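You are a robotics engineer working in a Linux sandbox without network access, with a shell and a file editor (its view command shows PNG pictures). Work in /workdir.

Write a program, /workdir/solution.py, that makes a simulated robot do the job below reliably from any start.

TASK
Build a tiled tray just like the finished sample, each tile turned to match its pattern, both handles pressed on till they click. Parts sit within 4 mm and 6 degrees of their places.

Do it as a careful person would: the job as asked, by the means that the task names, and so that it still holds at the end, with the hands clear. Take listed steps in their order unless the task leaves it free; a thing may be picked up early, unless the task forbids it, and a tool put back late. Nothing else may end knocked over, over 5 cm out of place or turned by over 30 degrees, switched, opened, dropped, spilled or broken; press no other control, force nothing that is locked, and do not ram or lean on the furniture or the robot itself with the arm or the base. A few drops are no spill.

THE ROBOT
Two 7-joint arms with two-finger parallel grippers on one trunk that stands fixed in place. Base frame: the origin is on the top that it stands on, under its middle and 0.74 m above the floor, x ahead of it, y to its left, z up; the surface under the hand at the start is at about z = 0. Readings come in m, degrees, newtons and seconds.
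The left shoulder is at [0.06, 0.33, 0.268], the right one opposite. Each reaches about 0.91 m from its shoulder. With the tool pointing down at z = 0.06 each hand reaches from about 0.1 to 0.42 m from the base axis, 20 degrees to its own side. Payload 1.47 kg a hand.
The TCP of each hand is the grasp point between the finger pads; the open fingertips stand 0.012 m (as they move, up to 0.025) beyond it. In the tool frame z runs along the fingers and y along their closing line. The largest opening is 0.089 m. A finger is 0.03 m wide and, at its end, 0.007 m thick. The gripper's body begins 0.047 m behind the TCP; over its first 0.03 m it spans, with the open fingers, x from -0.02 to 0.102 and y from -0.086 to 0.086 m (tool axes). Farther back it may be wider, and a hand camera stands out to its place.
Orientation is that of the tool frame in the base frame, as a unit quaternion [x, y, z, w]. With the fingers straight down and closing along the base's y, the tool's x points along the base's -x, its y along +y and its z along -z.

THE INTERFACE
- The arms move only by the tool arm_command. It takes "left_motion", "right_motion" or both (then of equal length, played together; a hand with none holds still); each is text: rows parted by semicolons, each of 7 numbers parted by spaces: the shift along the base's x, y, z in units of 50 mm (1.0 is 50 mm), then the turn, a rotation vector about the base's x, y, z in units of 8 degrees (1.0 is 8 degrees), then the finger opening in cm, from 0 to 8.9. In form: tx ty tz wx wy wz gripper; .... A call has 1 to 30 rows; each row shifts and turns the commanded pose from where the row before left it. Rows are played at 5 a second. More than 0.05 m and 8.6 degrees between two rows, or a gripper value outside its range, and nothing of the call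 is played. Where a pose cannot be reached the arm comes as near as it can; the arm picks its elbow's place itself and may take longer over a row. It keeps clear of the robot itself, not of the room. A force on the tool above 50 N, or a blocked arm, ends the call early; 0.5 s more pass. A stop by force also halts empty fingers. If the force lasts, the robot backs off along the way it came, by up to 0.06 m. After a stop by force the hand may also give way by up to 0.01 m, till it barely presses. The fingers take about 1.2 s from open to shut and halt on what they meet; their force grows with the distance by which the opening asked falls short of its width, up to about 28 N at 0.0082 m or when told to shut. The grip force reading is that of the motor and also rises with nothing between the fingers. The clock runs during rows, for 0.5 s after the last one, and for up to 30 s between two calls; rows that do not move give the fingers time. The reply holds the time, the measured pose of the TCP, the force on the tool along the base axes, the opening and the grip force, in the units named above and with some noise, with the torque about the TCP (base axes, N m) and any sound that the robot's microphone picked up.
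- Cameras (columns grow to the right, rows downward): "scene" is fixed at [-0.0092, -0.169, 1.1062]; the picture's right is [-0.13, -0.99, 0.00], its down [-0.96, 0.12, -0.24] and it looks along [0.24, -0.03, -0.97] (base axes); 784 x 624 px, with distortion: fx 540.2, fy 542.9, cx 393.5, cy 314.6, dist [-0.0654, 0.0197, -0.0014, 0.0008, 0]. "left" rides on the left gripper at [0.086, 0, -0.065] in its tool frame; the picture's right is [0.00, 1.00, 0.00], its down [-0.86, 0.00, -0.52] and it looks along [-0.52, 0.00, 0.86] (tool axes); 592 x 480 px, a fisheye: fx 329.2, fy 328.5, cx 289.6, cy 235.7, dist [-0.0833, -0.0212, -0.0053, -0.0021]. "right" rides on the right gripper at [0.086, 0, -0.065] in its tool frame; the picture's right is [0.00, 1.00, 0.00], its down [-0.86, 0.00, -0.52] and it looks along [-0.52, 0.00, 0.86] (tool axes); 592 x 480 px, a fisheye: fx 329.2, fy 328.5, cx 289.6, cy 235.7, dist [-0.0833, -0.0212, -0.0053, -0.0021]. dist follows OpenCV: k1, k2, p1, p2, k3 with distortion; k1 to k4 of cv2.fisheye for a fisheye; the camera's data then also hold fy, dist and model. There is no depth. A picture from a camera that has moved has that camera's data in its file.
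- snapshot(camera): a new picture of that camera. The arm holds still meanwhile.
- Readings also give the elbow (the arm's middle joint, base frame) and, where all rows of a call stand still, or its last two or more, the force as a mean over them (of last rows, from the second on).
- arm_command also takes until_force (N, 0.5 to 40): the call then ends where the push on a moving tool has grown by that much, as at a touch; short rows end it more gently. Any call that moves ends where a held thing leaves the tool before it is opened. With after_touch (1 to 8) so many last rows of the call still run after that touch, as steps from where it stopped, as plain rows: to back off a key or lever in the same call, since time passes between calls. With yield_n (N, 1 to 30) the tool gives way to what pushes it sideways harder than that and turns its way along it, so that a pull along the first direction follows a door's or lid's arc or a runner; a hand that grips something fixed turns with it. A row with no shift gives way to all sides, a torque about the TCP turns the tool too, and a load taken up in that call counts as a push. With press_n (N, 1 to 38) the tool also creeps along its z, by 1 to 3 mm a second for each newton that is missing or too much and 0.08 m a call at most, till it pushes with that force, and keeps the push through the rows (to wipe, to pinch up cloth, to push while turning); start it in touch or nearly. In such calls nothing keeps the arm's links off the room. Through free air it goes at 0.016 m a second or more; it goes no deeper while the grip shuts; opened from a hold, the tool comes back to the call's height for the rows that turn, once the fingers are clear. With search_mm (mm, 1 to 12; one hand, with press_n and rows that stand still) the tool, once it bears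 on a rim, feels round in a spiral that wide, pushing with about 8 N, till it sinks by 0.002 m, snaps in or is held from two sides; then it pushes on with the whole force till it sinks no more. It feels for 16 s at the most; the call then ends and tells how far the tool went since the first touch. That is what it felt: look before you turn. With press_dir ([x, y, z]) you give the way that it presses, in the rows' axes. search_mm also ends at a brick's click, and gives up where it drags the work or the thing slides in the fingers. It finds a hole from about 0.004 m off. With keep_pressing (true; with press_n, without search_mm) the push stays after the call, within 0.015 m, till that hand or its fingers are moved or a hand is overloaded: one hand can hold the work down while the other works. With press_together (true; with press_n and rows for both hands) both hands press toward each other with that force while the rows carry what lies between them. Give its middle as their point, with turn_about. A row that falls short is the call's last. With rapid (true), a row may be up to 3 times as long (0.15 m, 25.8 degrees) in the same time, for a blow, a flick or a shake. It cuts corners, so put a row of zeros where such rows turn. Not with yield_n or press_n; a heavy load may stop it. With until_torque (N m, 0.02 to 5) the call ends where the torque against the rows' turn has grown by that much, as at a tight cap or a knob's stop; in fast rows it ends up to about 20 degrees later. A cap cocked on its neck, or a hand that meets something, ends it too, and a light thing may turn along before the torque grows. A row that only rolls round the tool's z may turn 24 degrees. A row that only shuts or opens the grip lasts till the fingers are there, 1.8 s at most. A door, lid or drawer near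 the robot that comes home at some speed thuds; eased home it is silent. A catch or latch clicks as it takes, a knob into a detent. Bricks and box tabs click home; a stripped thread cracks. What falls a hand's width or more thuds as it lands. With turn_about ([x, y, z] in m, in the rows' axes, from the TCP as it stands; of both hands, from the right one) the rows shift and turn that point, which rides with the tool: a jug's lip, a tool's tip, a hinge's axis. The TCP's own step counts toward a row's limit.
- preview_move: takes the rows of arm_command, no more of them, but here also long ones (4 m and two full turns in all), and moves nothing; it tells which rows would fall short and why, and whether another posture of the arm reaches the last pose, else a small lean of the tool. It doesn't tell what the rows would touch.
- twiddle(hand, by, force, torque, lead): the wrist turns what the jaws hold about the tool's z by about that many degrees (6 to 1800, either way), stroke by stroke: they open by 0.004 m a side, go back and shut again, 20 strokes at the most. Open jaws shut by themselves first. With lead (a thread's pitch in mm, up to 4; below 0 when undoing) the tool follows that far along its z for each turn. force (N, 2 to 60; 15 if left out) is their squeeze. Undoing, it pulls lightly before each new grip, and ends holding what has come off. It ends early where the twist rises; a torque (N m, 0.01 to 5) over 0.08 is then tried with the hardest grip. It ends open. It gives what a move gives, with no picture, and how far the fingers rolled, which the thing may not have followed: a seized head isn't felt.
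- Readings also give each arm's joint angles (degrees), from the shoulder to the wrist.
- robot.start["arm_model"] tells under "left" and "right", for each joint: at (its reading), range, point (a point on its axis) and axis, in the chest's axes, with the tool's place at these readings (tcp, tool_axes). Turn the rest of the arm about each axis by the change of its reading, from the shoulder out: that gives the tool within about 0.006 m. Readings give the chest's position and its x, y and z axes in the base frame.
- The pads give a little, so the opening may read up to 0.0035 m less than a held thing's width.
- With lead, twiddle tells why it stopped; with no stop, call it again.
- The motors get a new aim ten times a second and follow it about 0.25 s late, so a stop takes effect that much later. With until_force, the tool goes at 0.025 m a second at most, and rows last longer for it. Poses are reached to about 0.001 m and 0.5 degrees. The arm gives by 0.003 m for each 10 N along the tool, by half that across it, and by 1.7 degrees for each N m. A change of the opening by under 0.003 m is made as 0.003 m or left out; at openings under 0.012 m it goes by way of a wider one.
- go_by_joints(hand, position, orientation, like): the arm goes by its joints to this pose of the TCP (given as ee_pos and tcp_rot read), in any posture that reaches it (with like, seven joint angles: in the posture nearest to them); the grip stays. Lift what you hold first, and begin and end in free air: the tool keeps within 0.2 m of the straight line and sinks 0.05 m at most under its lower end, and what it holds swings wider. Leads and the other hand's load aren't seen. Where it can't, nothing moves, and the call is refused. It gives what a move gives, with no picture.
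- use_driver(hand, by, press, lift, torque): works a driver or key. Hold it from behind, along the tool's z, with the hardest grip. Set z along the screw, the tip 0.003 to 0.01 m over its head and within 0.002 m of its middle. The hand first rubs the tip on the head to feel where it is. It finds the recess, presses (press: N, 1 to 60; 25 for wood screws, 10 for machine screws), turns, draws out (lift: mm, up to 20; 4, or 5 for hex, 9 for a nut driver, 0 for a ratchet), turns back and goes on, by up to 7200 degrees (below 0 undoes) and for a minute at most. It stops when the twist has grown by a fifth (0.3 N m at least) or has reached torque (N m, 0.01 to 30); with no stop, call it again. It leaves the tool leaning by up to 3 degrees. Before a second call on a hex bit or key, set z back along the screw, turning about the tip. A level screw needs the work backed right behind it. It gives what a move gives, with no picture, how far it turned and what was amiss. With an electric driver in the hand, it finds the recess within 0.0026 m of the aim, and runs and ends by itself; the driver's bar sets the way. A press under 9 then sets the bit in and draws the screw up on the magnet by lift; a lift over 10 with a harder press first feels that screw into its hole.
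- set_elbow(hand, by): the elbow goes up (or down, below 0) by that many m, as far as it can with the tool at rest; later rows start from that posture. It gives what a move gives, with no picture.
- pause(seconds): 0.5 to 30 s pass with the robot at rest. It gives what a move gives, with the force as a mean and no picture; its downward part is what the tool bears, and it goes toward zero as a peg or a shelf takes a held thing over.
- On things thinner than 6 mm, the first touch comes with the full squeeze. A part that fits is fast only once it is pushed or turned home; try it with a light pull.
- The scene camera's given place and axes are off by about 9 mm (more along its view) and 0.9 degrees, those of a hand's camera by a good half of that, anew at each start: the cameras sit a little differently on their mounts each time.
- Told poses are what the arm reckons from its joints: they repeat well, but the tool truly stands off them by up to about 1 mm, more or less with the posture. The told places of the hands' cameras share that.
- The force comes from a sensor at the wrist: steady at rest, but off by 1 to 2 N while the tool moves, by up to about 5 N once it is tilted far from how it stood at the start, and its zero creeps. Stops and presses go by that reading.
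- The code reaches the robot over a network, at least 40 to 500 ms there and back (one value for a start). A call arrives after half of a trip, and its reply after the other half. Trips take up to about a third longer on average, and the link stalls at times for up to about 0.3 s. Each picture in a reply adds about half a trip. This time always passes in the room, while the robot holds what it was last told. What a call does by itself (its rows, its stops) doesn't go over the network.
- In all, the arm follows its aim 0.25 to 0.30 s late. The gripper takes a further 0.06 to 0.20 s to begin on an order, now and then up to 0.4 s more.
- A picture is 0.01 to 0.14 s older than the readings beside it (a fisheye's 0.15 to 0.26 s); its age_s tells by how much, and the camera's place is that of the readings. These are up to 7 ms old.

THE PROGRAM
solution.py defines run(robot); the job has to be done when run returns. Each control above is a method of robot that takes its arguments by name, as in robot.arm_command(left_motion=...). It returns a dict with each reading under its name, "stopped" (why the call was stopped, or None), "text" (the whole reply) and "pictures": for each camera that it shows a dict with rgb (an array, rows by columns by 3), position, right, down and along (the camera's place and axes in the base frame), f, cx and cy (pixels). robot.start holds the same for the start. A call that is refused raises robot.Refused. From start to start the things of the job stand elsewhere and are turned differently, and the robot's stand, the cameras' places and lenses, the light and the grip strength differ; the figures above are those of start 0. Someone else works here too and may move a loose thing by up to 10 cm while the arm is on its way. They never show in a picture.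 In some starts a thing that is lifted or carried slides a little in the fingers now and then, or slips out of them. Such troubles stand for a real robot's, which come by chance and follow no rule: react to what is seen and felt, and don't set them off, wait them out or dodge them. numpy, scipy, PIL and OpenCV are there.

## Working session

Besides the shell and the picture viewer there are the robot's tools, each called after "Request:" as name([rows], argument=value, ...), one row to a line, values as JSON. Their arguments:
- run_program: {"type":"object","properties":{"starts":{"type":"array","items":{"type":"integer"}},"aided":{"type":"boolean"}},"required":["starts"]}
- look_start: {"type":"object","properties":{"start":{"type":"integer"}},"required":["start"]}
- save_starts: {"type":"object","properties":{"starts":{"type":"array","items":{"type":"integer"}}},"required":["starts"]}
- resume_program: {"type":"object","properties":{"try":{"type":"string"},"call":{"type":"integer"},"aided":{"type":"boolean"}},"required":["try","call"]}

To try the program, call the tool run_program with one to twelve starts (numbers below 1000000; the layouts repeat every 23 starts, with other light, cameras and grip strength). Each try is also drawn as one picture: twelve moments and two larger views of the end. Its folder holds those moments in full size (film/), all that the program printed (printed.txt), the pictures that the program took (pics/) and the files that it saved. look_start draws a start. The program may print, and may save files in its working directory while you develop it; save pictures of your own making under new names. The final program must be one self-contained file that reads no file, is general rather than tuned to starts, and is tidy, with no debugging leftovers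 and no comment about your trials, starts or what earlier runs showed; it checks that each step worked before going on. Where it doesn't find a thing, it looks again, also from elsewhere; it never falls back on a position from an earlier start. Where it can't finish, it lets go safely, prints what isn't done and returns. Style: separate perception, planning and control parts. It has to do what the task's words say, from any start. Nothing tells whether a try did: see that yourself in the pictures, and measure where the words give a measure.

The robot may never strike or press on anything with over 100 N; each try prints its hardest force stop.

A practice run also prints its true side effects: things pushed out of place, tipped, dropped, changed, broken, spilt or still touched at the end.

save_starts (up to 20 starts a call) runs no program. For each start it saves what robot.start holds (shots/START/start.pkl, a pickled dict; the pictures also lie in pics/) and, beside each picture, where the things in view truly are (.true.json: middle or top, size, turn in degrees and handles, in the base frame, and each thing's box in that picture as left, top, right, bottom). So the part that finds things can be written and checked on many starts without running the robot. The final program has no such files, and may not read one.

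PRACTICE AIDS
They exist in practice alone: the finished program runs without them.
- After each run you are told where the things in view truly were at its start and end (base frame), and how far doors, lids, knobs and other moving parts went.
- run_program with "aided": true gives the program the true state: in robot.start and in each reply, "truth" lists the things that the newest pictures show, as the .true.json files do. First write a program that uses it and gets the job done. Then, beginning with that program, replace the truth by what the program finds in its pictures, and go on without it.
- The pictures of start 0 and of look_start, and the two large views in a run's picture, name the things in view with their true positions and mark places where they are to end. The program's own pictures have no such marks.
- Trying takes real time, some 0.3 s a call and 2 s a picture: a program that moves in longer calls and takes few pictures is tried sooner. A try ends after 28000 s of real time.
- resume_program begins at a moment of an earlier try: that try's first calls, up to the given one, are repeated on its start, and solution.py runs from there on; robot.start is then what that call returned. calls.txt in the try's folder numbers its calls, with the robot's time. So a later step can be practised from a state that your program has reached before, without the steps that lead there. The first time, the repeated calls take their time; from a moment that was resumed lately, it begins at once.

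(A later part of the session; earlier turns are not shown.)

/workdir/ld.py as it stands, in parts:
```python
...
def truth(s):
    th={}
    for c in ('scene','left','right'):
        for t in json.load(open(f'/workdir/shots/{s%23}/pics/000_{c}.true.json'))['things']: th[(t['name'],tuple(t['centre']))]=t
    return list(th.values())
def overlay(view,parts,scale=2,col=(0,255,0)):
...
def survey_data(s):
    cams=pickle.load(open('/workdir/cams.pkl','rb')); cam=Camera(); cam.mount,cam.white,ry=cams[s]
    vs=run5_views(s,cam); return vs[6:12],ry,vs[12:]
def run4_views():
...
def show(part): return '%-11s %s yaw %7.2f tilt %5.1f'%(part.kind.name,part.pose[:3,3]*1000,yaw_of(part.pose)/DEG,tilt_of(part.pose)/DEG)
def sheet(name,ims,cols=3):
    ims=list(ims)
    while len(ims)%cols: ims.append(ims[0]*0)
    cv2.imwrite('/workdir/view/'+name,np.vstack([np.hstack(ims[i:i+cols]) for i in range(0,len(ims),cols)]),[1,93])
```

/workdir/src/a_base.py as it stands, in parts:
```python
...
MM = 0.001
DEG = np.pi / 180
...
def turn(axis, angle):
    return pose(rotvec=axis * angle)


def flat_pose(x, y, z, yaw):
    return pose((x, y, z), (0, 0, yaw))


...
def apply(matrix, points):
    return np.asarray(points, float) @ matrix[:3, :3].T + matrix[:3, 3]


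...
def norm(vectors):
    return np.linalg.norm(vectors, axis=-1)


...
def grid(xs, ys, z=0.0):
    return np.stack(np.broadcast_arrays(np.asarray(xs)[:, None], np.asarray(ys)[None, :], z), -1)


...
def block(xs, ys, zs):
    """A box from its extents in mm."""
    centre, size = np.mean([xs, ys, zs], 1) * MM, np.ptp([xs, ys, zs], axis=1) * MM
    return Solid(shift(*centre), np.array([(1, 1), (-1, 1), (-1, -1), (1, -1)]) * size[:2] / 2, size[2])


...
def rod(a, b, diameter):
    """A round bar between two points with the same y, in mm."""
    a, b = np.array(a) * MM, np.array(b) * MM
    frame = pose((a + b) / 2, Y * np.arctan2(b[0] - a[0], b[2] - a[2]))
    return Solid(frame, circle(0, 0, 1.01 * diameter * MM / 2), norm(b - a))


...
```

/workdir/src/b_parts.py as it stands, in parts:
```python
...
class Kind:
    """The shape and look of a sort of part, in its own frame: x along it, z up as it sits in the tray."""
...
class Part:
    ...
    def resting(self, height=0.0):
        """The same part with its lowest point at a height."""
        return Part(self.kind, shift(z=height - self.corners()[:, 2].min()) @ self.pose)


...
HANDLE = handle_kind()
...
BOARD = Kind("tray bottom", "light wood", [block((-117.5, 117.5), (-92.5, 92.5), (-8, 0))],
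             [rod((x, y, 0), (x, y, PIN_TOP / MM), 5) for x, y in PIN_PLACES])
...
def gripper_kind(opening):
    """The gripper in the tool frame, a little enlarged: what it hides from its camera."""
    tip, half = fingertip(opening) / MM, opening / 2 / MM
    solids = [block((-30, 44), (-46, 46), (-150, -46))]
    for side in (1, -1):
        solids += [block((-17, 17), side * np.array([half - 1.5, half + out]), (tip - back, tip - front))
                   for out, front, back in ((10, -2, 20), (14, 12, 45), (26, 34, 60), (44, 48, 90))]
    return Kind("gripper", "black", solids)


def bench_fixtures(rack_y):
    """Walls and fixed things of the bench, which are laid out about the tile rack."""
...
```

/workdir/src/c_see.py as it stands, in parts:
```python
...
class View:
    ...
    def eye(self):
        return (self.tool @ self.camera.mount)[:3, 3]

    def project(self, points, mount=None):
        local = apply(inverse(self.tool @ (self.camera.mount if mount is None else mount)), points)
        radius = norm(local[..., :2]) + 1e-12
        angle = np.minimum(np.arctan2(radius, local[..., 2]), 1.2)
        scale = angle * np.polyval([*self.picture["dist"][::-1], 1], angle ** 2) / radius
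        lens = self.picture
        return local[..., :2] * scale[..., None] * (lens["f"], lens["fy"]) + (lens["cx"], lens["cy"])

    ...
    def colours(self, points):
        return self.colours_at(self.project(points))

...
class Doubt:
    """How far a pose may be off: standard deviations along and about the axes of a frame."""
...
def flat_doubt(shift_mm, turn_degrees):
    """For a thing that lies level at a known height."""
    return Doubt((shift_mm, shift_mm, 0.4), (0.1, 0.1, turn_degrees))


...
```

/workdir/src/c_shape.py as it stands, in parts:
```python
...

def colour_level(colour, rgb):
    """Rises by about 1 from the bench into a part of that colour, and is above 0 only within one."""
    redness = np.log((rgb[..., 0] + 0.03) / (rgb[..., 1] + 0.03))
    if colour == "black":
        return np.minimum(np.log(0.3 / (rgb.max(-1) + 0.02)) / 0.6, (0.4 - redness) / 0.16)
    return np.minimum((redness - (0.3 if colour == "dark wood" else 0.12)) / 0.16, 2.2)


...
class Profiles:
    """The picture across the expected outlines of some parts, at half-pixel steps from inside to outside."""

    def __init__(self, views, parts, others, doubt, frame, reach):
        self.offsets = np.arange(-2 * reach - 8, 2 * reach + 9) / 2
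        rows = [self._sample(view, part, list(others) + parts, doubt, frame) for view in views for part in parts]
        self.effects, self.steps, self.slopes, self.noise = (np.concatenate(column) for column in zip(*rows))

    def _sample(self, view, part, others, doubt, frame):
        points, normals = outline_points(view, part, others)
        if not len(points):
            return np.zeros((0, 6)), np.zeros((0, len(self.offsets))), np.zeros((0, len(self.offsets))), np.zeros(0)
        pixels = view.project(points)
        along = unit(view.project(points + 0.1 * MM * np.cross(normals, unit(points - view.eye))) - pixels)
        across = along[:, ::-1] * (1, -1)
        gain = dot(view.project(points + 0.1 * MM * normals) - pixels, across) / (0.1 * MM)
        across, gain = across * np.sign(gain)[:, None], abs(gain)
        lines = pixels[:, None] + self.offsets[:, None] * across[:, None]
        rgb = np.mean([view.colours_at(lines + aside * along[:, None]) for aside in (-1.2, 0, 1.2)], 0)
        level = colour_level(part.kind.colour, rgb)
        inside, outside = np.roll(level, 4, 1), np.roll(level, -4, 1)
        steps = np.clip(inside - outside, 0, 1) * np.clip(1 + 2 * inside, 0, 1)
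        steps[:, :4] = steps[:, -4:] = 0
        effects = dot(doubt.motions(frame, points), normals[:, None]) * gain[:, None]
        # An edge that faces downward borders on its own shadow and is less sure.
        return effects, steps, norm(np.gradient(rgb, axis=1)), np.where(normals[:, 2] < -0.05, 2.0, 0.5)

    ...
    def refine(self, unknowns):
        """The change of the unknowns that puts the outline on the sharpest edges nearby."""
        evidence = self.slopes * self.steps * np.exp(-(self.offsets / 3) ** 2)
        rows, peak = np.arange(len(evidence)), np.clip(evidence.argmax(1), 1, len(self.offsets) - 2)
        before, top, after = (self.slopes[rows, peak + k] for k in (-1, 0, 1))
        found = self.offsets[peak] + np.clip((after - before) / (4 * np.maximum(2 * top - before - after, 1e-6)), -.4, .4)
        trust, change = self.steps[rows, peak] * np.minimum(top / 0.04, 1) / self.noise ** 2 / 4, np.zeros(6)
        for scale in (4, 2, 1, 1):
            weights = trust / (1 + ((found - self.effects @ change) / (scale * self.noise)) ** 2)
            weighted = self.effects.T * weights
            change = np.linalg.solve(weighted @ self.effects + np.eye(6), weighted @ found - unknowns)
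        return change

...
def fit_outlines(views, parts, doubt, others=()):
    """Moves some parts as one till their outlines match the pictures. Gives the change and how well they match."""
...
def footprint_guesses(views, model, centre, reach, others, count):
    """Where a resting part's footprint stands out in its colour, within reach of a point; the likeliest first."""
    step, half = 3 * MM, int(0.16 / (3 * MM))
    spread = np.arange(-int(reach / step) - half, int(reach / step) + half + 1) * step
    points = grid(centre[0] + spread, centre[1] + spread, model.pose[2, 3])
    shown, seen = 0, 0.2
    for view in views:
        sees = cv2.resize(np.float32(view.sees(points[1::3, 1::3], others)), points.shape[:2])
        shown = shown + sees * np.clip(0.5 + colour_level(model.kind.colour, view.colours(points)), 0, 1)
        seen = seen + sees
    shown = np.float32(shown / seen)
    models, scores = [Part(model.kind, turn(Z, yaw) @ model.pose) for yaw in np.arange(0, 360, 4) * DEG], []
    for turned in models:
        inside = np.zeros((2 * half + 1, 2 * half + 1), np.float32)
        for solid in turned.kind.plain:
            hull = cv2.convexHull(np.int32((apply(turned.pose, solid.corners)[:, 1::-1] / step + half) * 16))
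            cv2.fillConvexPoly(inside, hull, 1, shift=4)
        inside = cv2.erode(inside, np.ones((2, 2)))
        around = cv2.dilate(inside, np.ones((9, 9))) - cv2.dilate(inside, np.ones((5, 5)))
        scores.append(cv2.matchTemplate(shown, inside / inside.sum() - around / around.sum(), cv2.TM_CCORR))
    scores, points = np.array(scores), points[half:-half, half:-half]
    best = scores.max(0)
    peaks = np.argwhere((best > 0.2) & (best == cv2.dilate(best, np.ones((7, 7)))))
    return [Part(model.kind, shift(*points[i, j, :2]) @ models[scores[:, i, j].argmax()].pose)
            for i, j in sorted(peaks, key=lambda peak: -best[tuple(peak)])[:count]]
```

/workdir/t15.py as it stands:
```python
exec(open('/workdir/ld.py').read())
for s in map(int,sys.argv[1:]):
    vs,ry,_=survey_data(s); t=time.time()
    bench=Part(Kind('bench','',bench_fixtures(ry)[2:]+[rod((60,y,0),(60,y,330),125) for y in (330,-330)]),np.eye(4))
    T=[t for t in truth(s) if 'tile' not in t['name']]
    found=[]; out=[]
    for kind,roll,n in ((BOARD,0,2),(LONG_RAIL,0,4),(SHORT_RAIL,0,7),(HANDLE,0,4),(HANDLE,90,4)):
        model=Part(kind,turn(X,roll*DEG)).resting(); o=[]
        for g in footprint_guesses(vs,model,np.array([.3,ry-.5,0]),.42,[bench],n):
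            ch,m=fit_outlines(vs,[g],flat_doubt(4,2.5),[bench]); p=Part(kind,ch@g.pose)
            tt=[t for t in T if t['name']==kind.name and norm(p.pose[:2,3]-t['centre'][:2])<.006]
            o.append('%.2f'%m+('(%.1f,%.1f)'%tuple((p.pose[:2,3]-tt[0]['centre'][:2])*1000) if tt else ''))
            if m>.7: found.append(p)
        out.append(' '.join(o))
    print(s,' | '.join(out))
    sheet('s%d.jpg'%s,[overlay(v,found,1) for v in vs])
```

View /workdir/view/a.jpg

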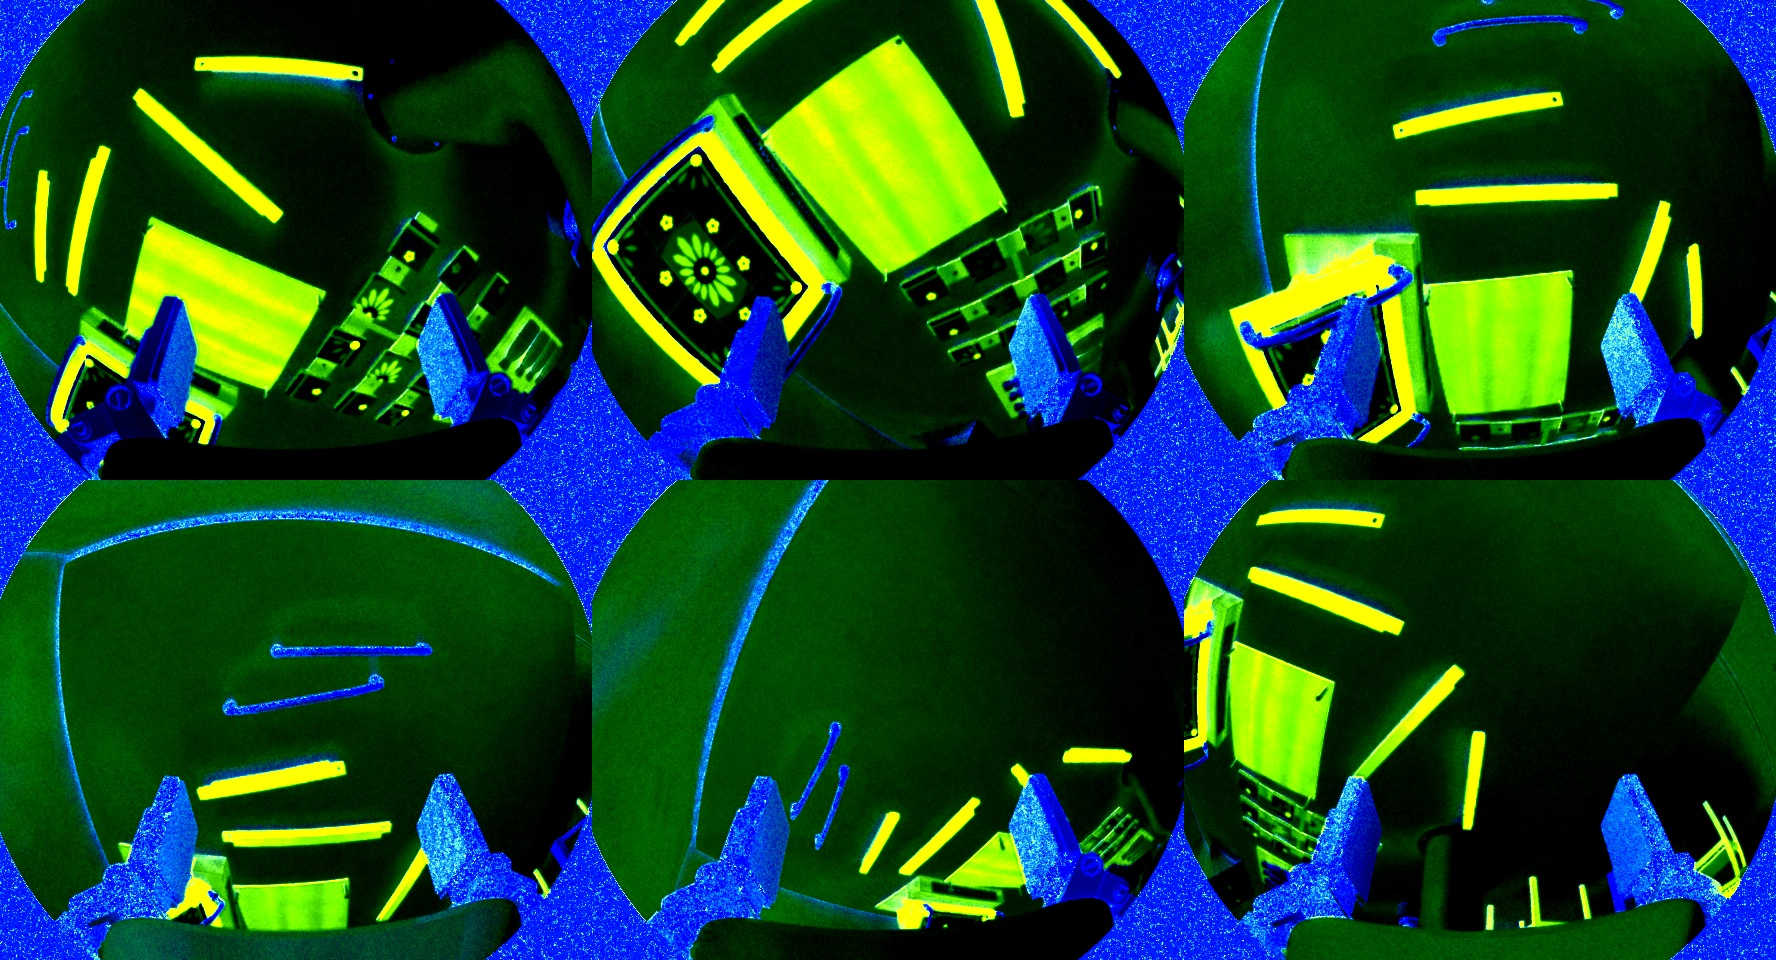

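```bash
cd /workdir && cat > t16.py <<'E'
exec(open('/workdir/ld.py').read())
vs,ry,_=survey_data(20)
bench=Part(Kind('bench','',bench_fixtures(ry)[2:]+[rod((60,y,0),(60,y,330),125) for y in (330,-330)]),np.eye(4))
model=Part(HANDLE,np.eye(4)).resting(); F=[]
for g in footprint_guesses(vs,model,np.array([.3,ry-.5,0]),.42,[bench],10):
    ch,m=fit_outlines(vs,[g],flat_doubt(4,2.5),[bench]); p=Part(HANDLE,ch@g.pose); print(show(g),show(p),m); F.append(p)
sheet('a.jpg',[overlay(v,F[:4],2)[:600] for v in vs[2:4]],1)
E
python t16.py
```

```text
handle      [  111.   -1027.17    38.  ] yaw    0.00 tilt   0.0 handle      [  109.29 -1026.9     38.01] yaw    0.14 tilt   0.0 0.28375213406826727
handle      [  309.   -1027.17    38.  ] yaw    0.00 tilt   0.0 handle      [  306.22 -1025.04    37.96] yaw    1.53 tilt   0.0 0.29272511644733223
handle      [  219.   -1027.17    38.  ] yaw    0.00 tilt   0.0 handle      [  218.41 -1026.15    37.97] yaw    0.96 tilt   0.0 0.383465172650106
handle      [  339.   -1027.17    38.  ] yaw    0.00 tilt   0.0 handle      [  336.87 -1024.56    37.95] yaw    1.48 tilt   0.0 0.24846389812771807
handle      [  249.   -1027.17    38.  ] yaw    0.00 tilt   0.0 handle      [  250.15 -1025.53    37.96] yaw    1.03 tilt   0.0 0.385801576848418
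handle      [  168.   -1027.17    38.  ] yaw    0.00 tilt   0.0 handle      [  167.79 -1026.83    37.99] yaw    0.73 tilt   0.0 0.46362515186231557
handle      [  195.   -1027.17    38.  ] yaw    0.00 tilt   0.0 handle      [  187.75 -1026.56    37.98] yaw    1.16 tilt   0.0 0.38862135927578384
handle      [  138.   -1027.17    38.  ] yaw    0.00 tilt   0.0 handle      [  134.13 -1026.94    38.01] yaw    0.46 tilt   0.0 0.2962414055642124
handle      [  615.   -1024.17    38.  ] yaw    0.00 tilt   0.0 handle      [  608.52 -1022.74    37.96] yaw    1.29 tilt   0.0 0.3482696927579017
handle      [  639.   -1024.17    38.  ] yaw    0.00 tilt   0.0 handle      [  633.17 -1022.83    37.96] yaw    1.29 tilt   0.0 0.4427252272871538
```

```bash
cd /workdir && cat > t16.py <<'E'
exec(open('/workdir/ld.py').read())
V=run4_views()
lying=Part(HANDLE,flat_pose(.41212,-.80453,.0055,177.95*DEG)@turn(X,87*DEG)); st=Part(HANDLE,flat_pose(.2129,-.7291,.038,.5*DEG))
for p,vs in ((lying,V[25:29]),(st,V[29:32])):
    ch,m=fit_outlines(vs,[p],Doubt((2,2,2),(3,1,1))); p.pose=ch@p.pose; print(show(p),m)
    for v in vs:
        ch,m=fit_outlines([v],[p],flat_doubt(2,1)); print('   ',show(Part(HANDLE,ch@p.pose)),m)
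b=Part(BOARD,flat_pose(.3689,-.434,.008,90.7*DEG))
for v in V[17:25]:
    ch,m=fit_outlines([v],[b],flat_doubt(2,1)); print('   ',show(Part(BOARD,ch@b.pose)),m)
def crop(v,p,k=4,w=440,h=130):
    im=overlay(v,[p],k); c=v.project(apply(p.pose,[0,0,-.015]))*k; im=cv2.copyMakeBorder(im,999,999,999,999,0); x,y=(c+999).astype(int); return im[y-h*2:y+h*2,x-w*2:x+w*2]
sheet('a.jpg',[crop(V[26],lying),crop(V[25],lying),crop(V[30],st)],1)
v,ry,g=survey_data(0); sheet('b.jpg',[overlay(x,[x.gripper],1) for x in [v[0]]+g]+[cv2.resize(np.uint8(np.clip(V[1].colours(grid(np.arange(.13,.53,.001),-.0527+np.arange(-.2,.2,.001),.008))[...,::-1]*170,0,255)),(592,480))])
cv2.imwrite('view/c.png',cv2.resize(np.uint8(np.clip(V[12].colours(grid(np.arange(.13,.53,.001),-.0527+np.arange(-.15,.15,.001),.008))[...,::-1]*170,0,255)),None,fx=2,fy=2))
E
python t16.py
```

```text
handle      [ 414.76 -808.42    6.24] yaw  177.23 tilt  88.6 0.6927043128587994
    handle      [ 414.4  -808.73    6.28] yaw  176.91 tilt  88.6 0.8045887948771605
    handle      [ 414.83 -808.52    6.39] yaw  177.13 tilt  88.6 0.7354048073650591
    handle      [ 415.09 -808.23    6.37] yaw  177.06 tilt  88.6 0.6005894315774092
    handle      [ 415.97 -808.66    6.39] yaw  177.82 tilt  88.6 0.8111830258044066
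handle      [ 213.61 -729.64   40.57] yaw    0.33 tilt   0.8 0.877469807623506
    handle      [ 213.64 -729.39   40.74] yaw    0.37 tilt   0.8 0.8605837183090613
    handle      [ 213.48 -729.82   40.58] yaw    0.35 tilt   0.8 0.9462583309268597
    handle      [ 213.61 -729.88   40.56] yaw    0.15 tilt   0.8 0.8165807107836397
    tray bottom [ 368.93 -434.73    7.56] yaw   90.66 tilt   0.0 0.9999999999999998
    tray bottom [ 368.29 -433.95    6.92] yaw   90.67 tilt   0.0 0.9995914858899823
    tray bottom [ 368.19 -434.69    7.3 ] yaw   90.73 tilt   0.1 0.9999999999999999
    tray bottom [ 368.24 -434.68    7.28] yaw   90.66 tilt   0.1 0.9999999999999993
    tray bottom [ 368.95 -434.89    7.98] yaw   90.60 tilt   0.0 0.9999999999999999
    tray bottom [ 368.98 -433.64    8.19] yaw   90.50 tilt   0.0 0.9264888804850343
    tray bottom [ 369.14 -433.42    7.66] yaw   90.48 tilt   0.0 0.8921925690900891
    tray bottom [ 368.75 -432.62    7.62] yaw   90.68 tilt   0.1 0.673145272278356
```

View /workdir/view/a.jpg

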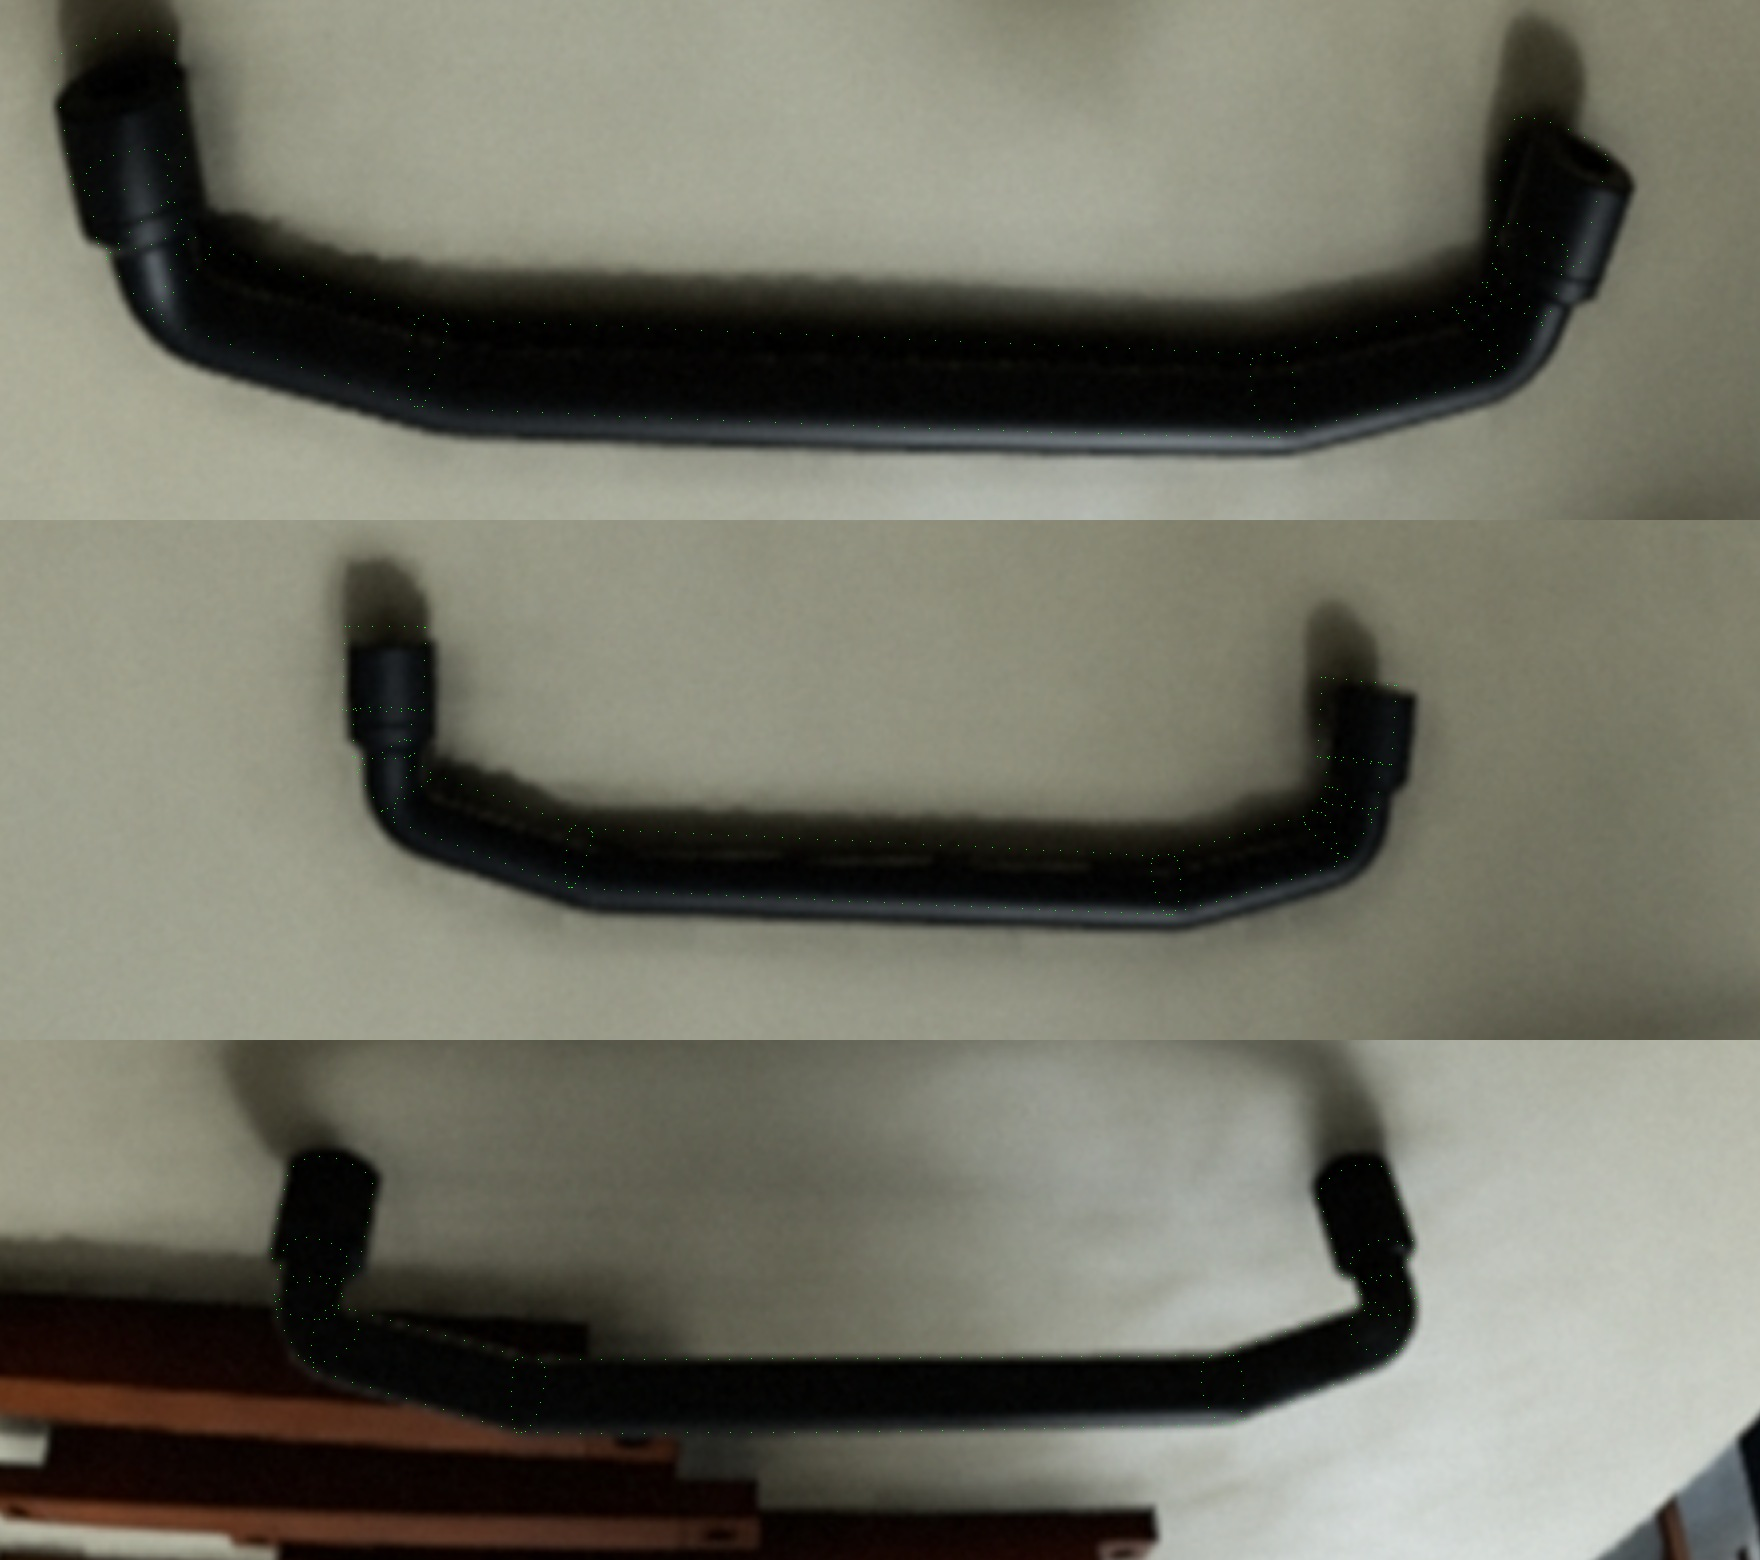

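View /workdir/view/b.jpg

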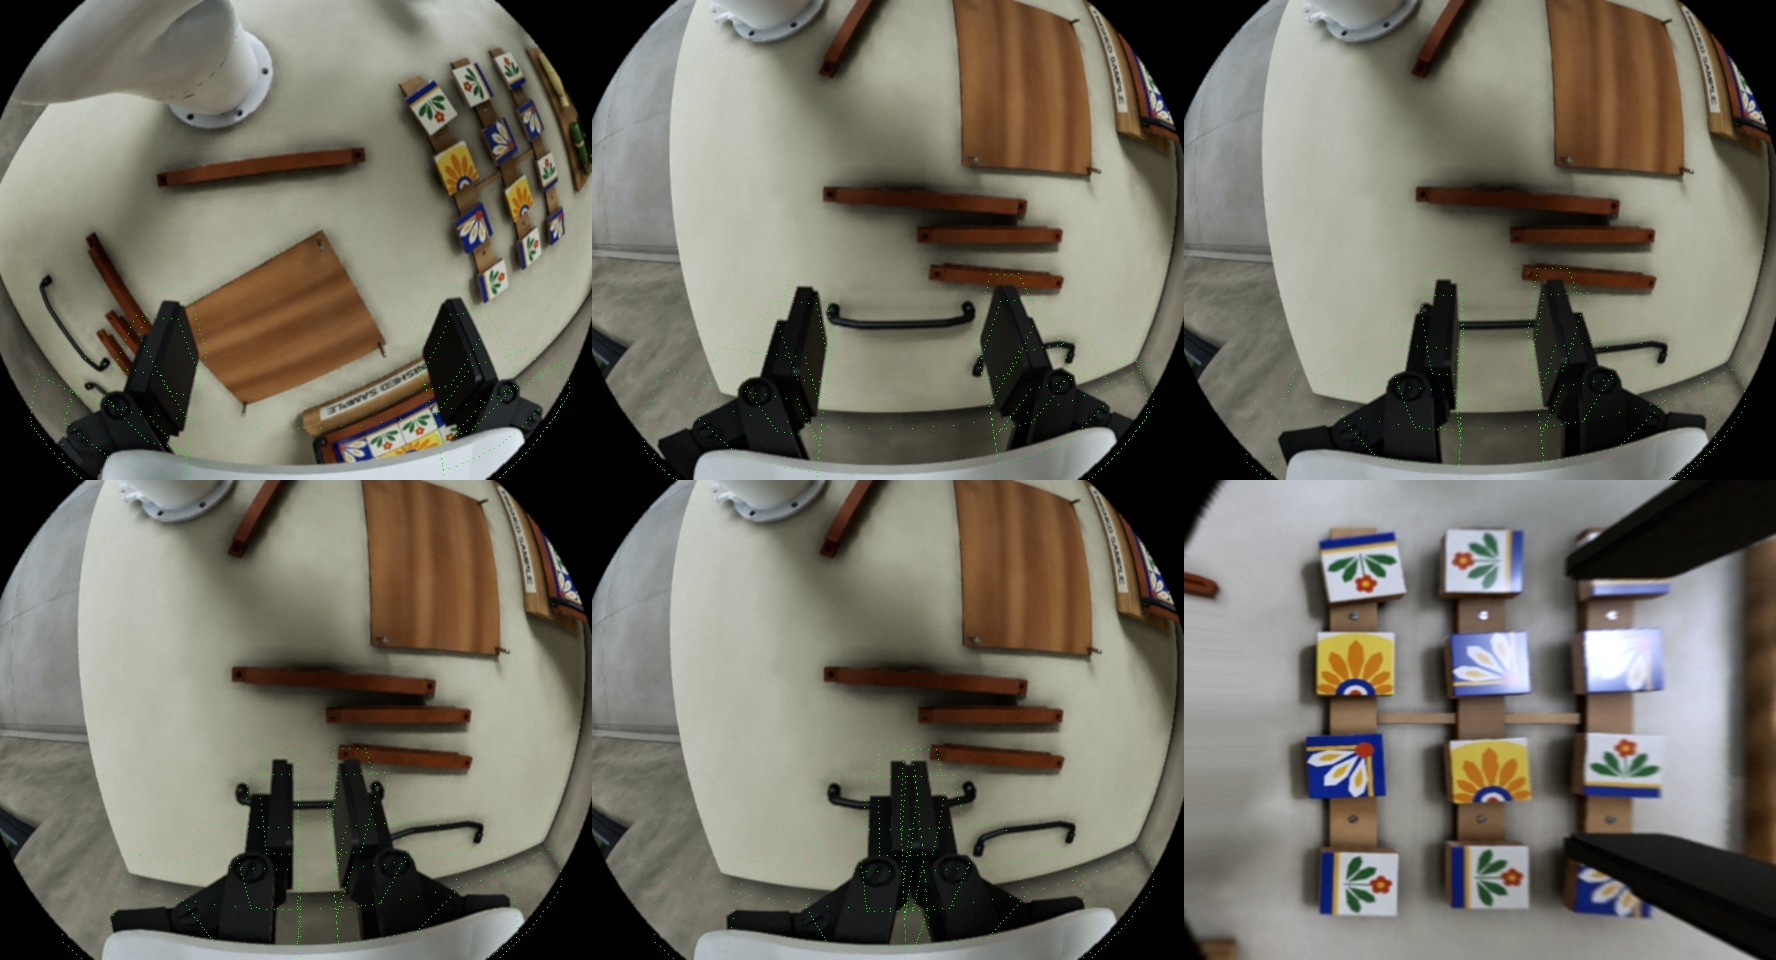

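View /workdir/view/c.png

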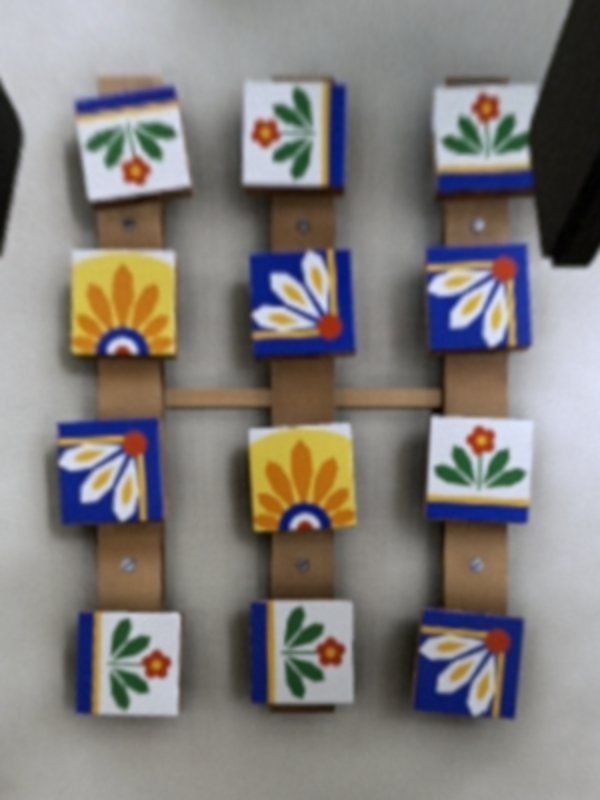

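```bash
cd /workdir && python - <<'E'
p='/workdir/src/c_shape.py'; s=open(p).read()
s=s.replace("np.minimum(np.log(0.3 / (rgb.max(-1) + 0.02)) / 0.6, (0.4 - redness) / 0.16)","np.minimum((0.35 - rgb.max(-1)) / 0.35, (0.4 - redness) / 0.16)")
s=s.replace('''        steps = np.clip(inside - outside, 0, 1) * np.clip(1 + 2 * inside, 0, 1)
''','''        steps = np.clip(inside - outside, 0, 1) * np.clip(1 + 2 * np.maximum(inside, np.roll(level, 9, 1)), 0, 1)
''')
s=s.replace("np.arange(-2 * reach - 8, 2 * reach + 9) / 2","np.arange(-2 * reach - 9, 2 * reach + 10) / 2").replace("steps[:, :4] = steps[:, -4:] = 0","steps[:, :9] = steps[:, -4:] = 0")
s=s.replace("norm(np.gradient(rgb, axis=1))","norm(np.gradient(rgb ** GAMMA, axis=1))")
s=s.replace("def colour_level","GAMMA = 2.0\n\n\ndef colour_level",1)
open(p,'w').write(s)
p='/workdir/src/b_parts.py'; s=open(p).read()
s=s.replace("solids = [block((-30, 44), (-46, 46), (-150, -46))]","solids = [block((-30, 44), (-46, 46), (-150, -41))]")
open(p,'w').write(s)
E
cat > t16.py <<'E'
exec(open('/workdir/ld.py').read())
V=run4_views()
for GAMMA in (1,1.6,2.2):
    o=[]
    for s in (0,7,14,19,20,21,6,8,10,16,22,13):
        vs,ry,_=survey_data(s); t=[t for t in truth(s) if 'tray' in t['name']][0]
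        b=Part(BOARD,flat_pose(*t['centre'][:2],.008,t['yaw']*DEG))
        ch,m=fit_outlines(vs[:1],[b],Doubt((2,2,3),(.1,.1,1))); o.append((ch@b.pose)[2,3]*1000)
    print(GAMMA,np.array(o),np.mean(o))
    b=Part(BOARD,flat_pose(.3689,-.434,.008,90.7*DEG))
    for v in V[17:22]:
        ch,m=fit_outlines([v],[b],flat_doubt(2,1)); print('   ',show(Part(BOARD,ch@b.pose)),m)
    lying=Part(HANDLE,flat_pose(.41212,-.80453,.0055,177.95*DEG)@turn(X,87*DEG)); st=Part(HANDLE,flat_pose(.2129,-.7291,.040,.5*DEG))
    for p,vs in ((lying,V[25:29]),(st,V[29:32])):
        ch,m=fit_outlines(vs,[p],Doubt((2,2,2),(3,1,1))); p.pose=ch@p.pose; print(show(p),m)
E
python t16.py
```

```text
1 [7.23 6.71 6.82 7.27 7.87 6.78 5.9  6.09 5.98 7.01 7.52 7.58] 6.896689888559432
    tray bottom [ 368.93 -434.73    7.56] yaw   90.66 tilt   0.0 0.9999999999999998
    tray bottom [ 368.29 -433.95    6.92] yaw   90.67 tilt   0.0 0.9995914858899823
    tray bottom [ 368.18 -434.7     7.3 ] yaw   90.73 tilt   0.1 0.9999999999999993
    tray bottom [ 368.24 -434.68    7.28] yaw   90.66 tilt   0.1 1.0
    tray bottom [ 368.95 -434.89    7.98] yaw   90.60 tilt   0.0 0.9999999999999998
handle      [ 414.75 -804.86    6.17] yaw  177.86 tilt  87.7 0.40992925944725533
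handle      [ 213.68 -729.48   40.61] yaw    0.32 tilt   0.3 0.7786041494914911
1.6 [7.9  7.3  7.48 7.95 8.24 7.78 6.46 7.16 6.71 7.68 8.04 7.92] 7.552204713685408
    tray bottom [ 368.88 -434.71    7.85] yaw   90.67 tilt   0.0 0.9999999999999999
    tray bottom [ 368.28 -433.83    7.05] yaw   90.68 tilt   0.0 0.9995953553484276
    tray bottom [ 368.12 -434.61    7.36] yaw   90.74 tilt   0.1 0.9999999999999997
    tray bottom [ 368.2  -434.58    7.31] yaw   90.67 tilt   0.1 1.0
    tray bottom [ 368.82 -434.83    7.99] yaw   90.59 tilt   0.0 0.9999999999999998
handle      [ 414.69 -804.67    6.16] yaw  177.78 tilt  88.1 0.40972892397644545
handle      [ 213.4  -729.68   40.9 ] yaw    0.12 tilt   0.3 0.8001613241851014
2.2 [8.5  7.8  8.03 8.44 8.49 8.61 6.9  7.98 7.35 8.24 8.46 8.13] 8.07769553483746
    tray bottom [ 368.88 -434.73    8.12] yaw   90.67 tilt   0.0 0.9999999999999997
    tray bottom [ 368.27 -433.74    7.17] yaw   90.69 tilt   0.0 0.9996236206197113
    tray bottom [ 368.05 -434.53    7.4 ] yaw   90.73 tilt   0.1 0.9999999999999996
    tray bottom [ 368.17 -434.52    7.36] yaw   90.70 tilt   0.1 0.9999999999999998
    tray bottom [ 368.71 -434.78    7.99] yaw   90.57 tilt   0.0 1.0
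handle      [ 414.48 -804.44    6.05] yaw  177.70 tilt  88.8 0.41119135219662833
handle      [ 213.27 -729.76   41.08] yaw    0.02 tilt   0.7 0.804410274291526
```

```bash
cd /workdir && python - <<'E'
p='/workdir/src/c_shape.py'; s=open(p).read()
s=s.replace("GAMMA = 2.0\n\n\n","").replace("rgb ** GAMMA","rgb ** 2.2")
s=s.replace('''        across, gain = across * np.sign(gain)[:, None], abs(gain)
''','''        stride = np.sign(gain) * np.maximum(abs(gain) * 0.7 * MM, 1)
        across, gain = across * stride[:, None], gain / stride
''')
s=s.replace('''    """The picture across the expected outlines of some parts, at half-pixel steps from inside to outside."""''','''    """The pictures across the expected outlines of some parts, from inside to outside.

    Offsets count in pixels, or in strides of 0.7 mm where the pixels are finer.
    """''')
s=s.replace("np.clip(0.5 + colour_level(model.kind.colour, view.colours(points)), 0, 1)","np.clip(0.3 + colour_level(model.kind.colour, view.colours(points)), 0, 1)")
s=s.replace("np.minimum(top / 0.04, 1)","np.minimum(top / 0.02, 1)")
open(p,'w').write(s)
E
sed -i 's/for GAMMA in (1,1.6,2.2)/for GAMMA in (2.2,)/' t16.py; python t16.py;  python t15.py 0 7 14 19 20 21 6 8 10 16 22 13
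```

```text
2.2 [8.5  7.82 8.03 8.45 8.47 8.6  6.9  8.03 7.35 8.24 8.46 8.03] 8.073155668040108
    tray bottom [ 368.88 -434.73    8.12] yaw   90.67 tilt   0.0 0.9999999999999997
    tray bottom [ 368.28 -433.73    7.19] yaw   90.69 tilt   0.0 0.9995300426383993
    tray bottom [ 368.03 -434.56    7.4 ] yaw   90.73 tilt   0.1 1.0
    tray bottom [ 368.14 -434.51    7.36] yaw   90.68 tilt   0.1 1.0000000000000002
    tray bottom [ 368.71 -434.77    7.99] yaw   90.59 tilt   0.0 0.9999999999999992
handle      [ 414.8  -804.48    6.24] yaw  177.70 tilt  89.2 0.46923879694022214
handle      [ 213.28 -729.68   41.1 ] yaw    0.07 tilt   0.9 0.8207298053250782
0 1.00(0.8,0.3) 0.37 | 0.99(0.0,-0.4) 0.97(0.3,0.1) 0.29 0.13 | 0.60 1.00 0.47 0.99(0.1,0.2) 0.40 0.31 0.49 | 0.06 0.94 0.06 0.06 | 0.89 0.13 0.11 0.18
7 0.98(-0.2,-0.5) 0.12 | 1.00(0.3,-0.0) 1.00(0.3,0.1) 0.34 0.11 | 0.97(-0.9,-0.7) 0.39 0.49 0.31 0.46 0.99 0.51 | 0.07 0.08 0.12 0.10 | 0.96 0.93 0.14 0.17
14 0.99(0.8,-0.2) 0.17 | 0.90(1.4,0.0) 0.99(0.9,-0.4) 0.49 0.09 | 0.99 0.98(0.6,0.2) 0.43 0.34 0.67 0.56 0.36 | 0.05 0.17 0.15 0.16 | 0.81 0.82 0.08 0.08
19 0.99(-0.9,-0.4) 0.21 | 0.90(1.4,1.3) 0.98(-1.0,-3.1) 0.18 0.17 | 0.95 0.44 0.95(0.2,0.2) 0.52 0.50 0.36 0.42 | 0.12 0.05 0.10 0.14 | 0.75 0.65 0.10 0.08
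20 1.00(0.7,-0.4) 0.59 | 1.00(0.7,-0.1) 1.00(0.4,0.1) 0.10 0.49 | 1.00 1.00(-0.1,-0.2) 0.63 0.42 0.49 0.54 0.48 | 0.36 0.37 0.24 0.35 | 0.23 0.08 0.10 0.06
21 0.96(-0.2,-0.7) 0.20 | 0.99(0.4,-0.2) 1.00(1.2,0.9) 0.30 0.38 | 1.00 0.99(0.7,0.9) 0.44 0.41 0.52 0.34 0.48 | 0.91 0.06 0.07 0.07 | 0.80 0.49 0.08 0.08
6 1.00(-0.2,-0.4) 0.14 | 1.00(0.6,-0.6) 0.99(-0.3,0.3) 0.21 0.19 | 0.41 0.42 0.97(-0.1,0.9) 0.50 0.36 0.99 0.46 | 0.28 0.93 0.08 0.05 | 0.79 0.06 0.22 0.34
8 0.99(-0.1,0.7) 0.28 | 0.97(0.9,1.5) 1.00(-0.5,-0.5) 0.12 0.15 | 1.00 0.56 0.36 0.45 0.44 0.37 0.96(0.9,1.0) | 0.05 0.44 0.20 0.65 | 0.84 0.82 0.34 0.24
10 1.00(-0.2,-0.1) 0.17 | 0.92(0.2,-0.3) 0.99(0.7,0.2) 0.41 0.48 | 0.95 0.50 0.92(0.8,0.4) 0.42 0.35 0.38 0.51 | 0.19 0.94 0.17 0.29 | 0.66 0.06 0.06 0.08
16 1.00(0.4,-0.5) 0.09 | 0.99(-0.5,-0.1) 0.93(1.7,-0.8) 0.10 0.12 | 0.40 0.33 0.50 0.99(-0.5,-0.1) 0.45 0.98 0.40 | 0.02 0.08 0.04 0.12 | 0.87 0.46 0.28 0.34
22 0.99(0.5,0.1) 0.29 | 1.00(-1.0,1.6) 0.98(-1.1,0.2) 0.14 0.65 | 0.41 0.51 0.55 1.00(-2.0,0.2) 0.45 1.00 0.52 | 0.10 0.87 0.04 0.29 | 0.77 0.05 0.14 0.20
13 0.98(0.6,0.5) 0.18 | 0.91(0.9,-0.6) 0.99(1.0,0.6) 0.36 0.07 | 0.96 0.48 0.57 0.99(0.4,0.0) 0.28 0.48 0.31 | 0.29 0.31 0.03 0.06 | 0.72 0.76 0.09 0.27
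```

```bash
cd /workdir && sed -i 's|np.minimum((0.35 - rgb.max(-1)) / 0.35, (0.4 - redness) / 0.16)|np.minimum(np.log(0.36 / (rgb.max(-1) + 0.03)) / 0.6, (0.45 - redness) / 0.12)|' src/c_shape.py && python t16.py | tail -2;  python t15.py 0 7 14 19 20 21 6 8 10 16 22 13 | cut -d'|' -f4-; cat > t17.py <<'E'
exec(open('/workdir/ld.py').read())
V=run4_views()
def hk(q):
    bar,x1,z1,z2,top,bot,d,D,x0=q
    solids = [rod((-bar-1, 0, 0), (bar+1, 0, 0), d)]
    for side in (1, -1):
        bends = [(side * x, 0, z) for x, z in ((bar-1, 0.3), (x1, z1), (x0, z2), (x0, top))]
        solids += [rod(a, b, d) for a, b in zip(bends, bends[1:])]
        solids.append(rod((side * x0, 0, top), (side * x0, 0, bot), D))
    return Kind("handle", "black", solids)
q=np.array([50,80,-9.5,-16,-24,-40,10,14,84.5])
P=[flat_pose(.4148,-.8045,.0055,177.7*DEG)@turn(X,87*DEG),flat_pose(.2133,-.7297,.040,.1*DEG)]
def crop(v,p,k=6,w=290,h=200,x=.07):
    im=overlay(v,[p],k); im=np.uint8(255*(im/255)**.55); g=(im[...,1]==255)&(im[...,0]==0); im[cv2.dilate(np.uint8(g),np.ones((3,3)))>0]=(0,255,0)
    c=v.project(apply(p.pose,[x,0,-.02]))*k; im=cv2.copyMakeBorder(im,999,999,999,999,0); x,y=(c+999).astype(int); return im[y-h:y+h,x-w:x+w]
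K=hk(q); ims=[]
for T,vs in zip(P,(V[25:29],V[29:32])):
    p=Part(K,T); ch,m=fit_outlines(vs,[p],Doubt((2,2,.5),(1,.3,1))); p.pose=ch@T; print(show(p),m)
    for v in vs[:3]: ims+=[crop(v,p,x=.07),crop(v,p,x=-.07)]
sheet('a.jpg',ims)
E
python t17.py
```

```text
handle      [ 414.99 -808.93    9.09] yaw  177.43 tilt  84.7 0.7997368716759367
handle      [ 213.31 -729.72   41.11] yaw    0.06 tilt   0.8 0.970713089524381
 0.08 0.99 0.38 0.07 | 1.00 0.10 0.29 0.22
 0.08 0.06 0.10 0.09 | 1.00 1.00 0.15 0.08
 0.11 0.31 0.27 0.28 | 0.92 0.97 0.05 0.10
 0.48 0.35 0.07 0.35 | 0.99 0.90 0.20 0.15
 0.53 0.39 0.41 0.50 | 0.27 0.11 0.15 0.08
 1.00 0.05 0.05 0.05 | 0.98 0.52 0.14 0.10
 0.33 0.97 0.09 0.40 | 0.90 0.09 0.27 0.38
 0.06 0.34 0.19 0.01 | 0.97 1.00 0.44 0.13
 0.28 1.00 0.27 0.26 | 0.89 0.07 0.13 0.16
 0.15 0.20 0.15 0.40 | 0.94 0.75 0.37 0.45
 0.14 0.98 0.06 0.06 | 0.94 0.31 0.07 0.20
 0.41 0.45 0.04 0.07 | 0.94 0.98 0.11 0.10
handle      [ 415.47 -807.99    6.74] yaw  177.16 tilt  88.4 0.8246460700328463
handle      [ 213.36 -729.64   40.97] yaw    0.05 tilt   0.5 0.9682594252263974
```

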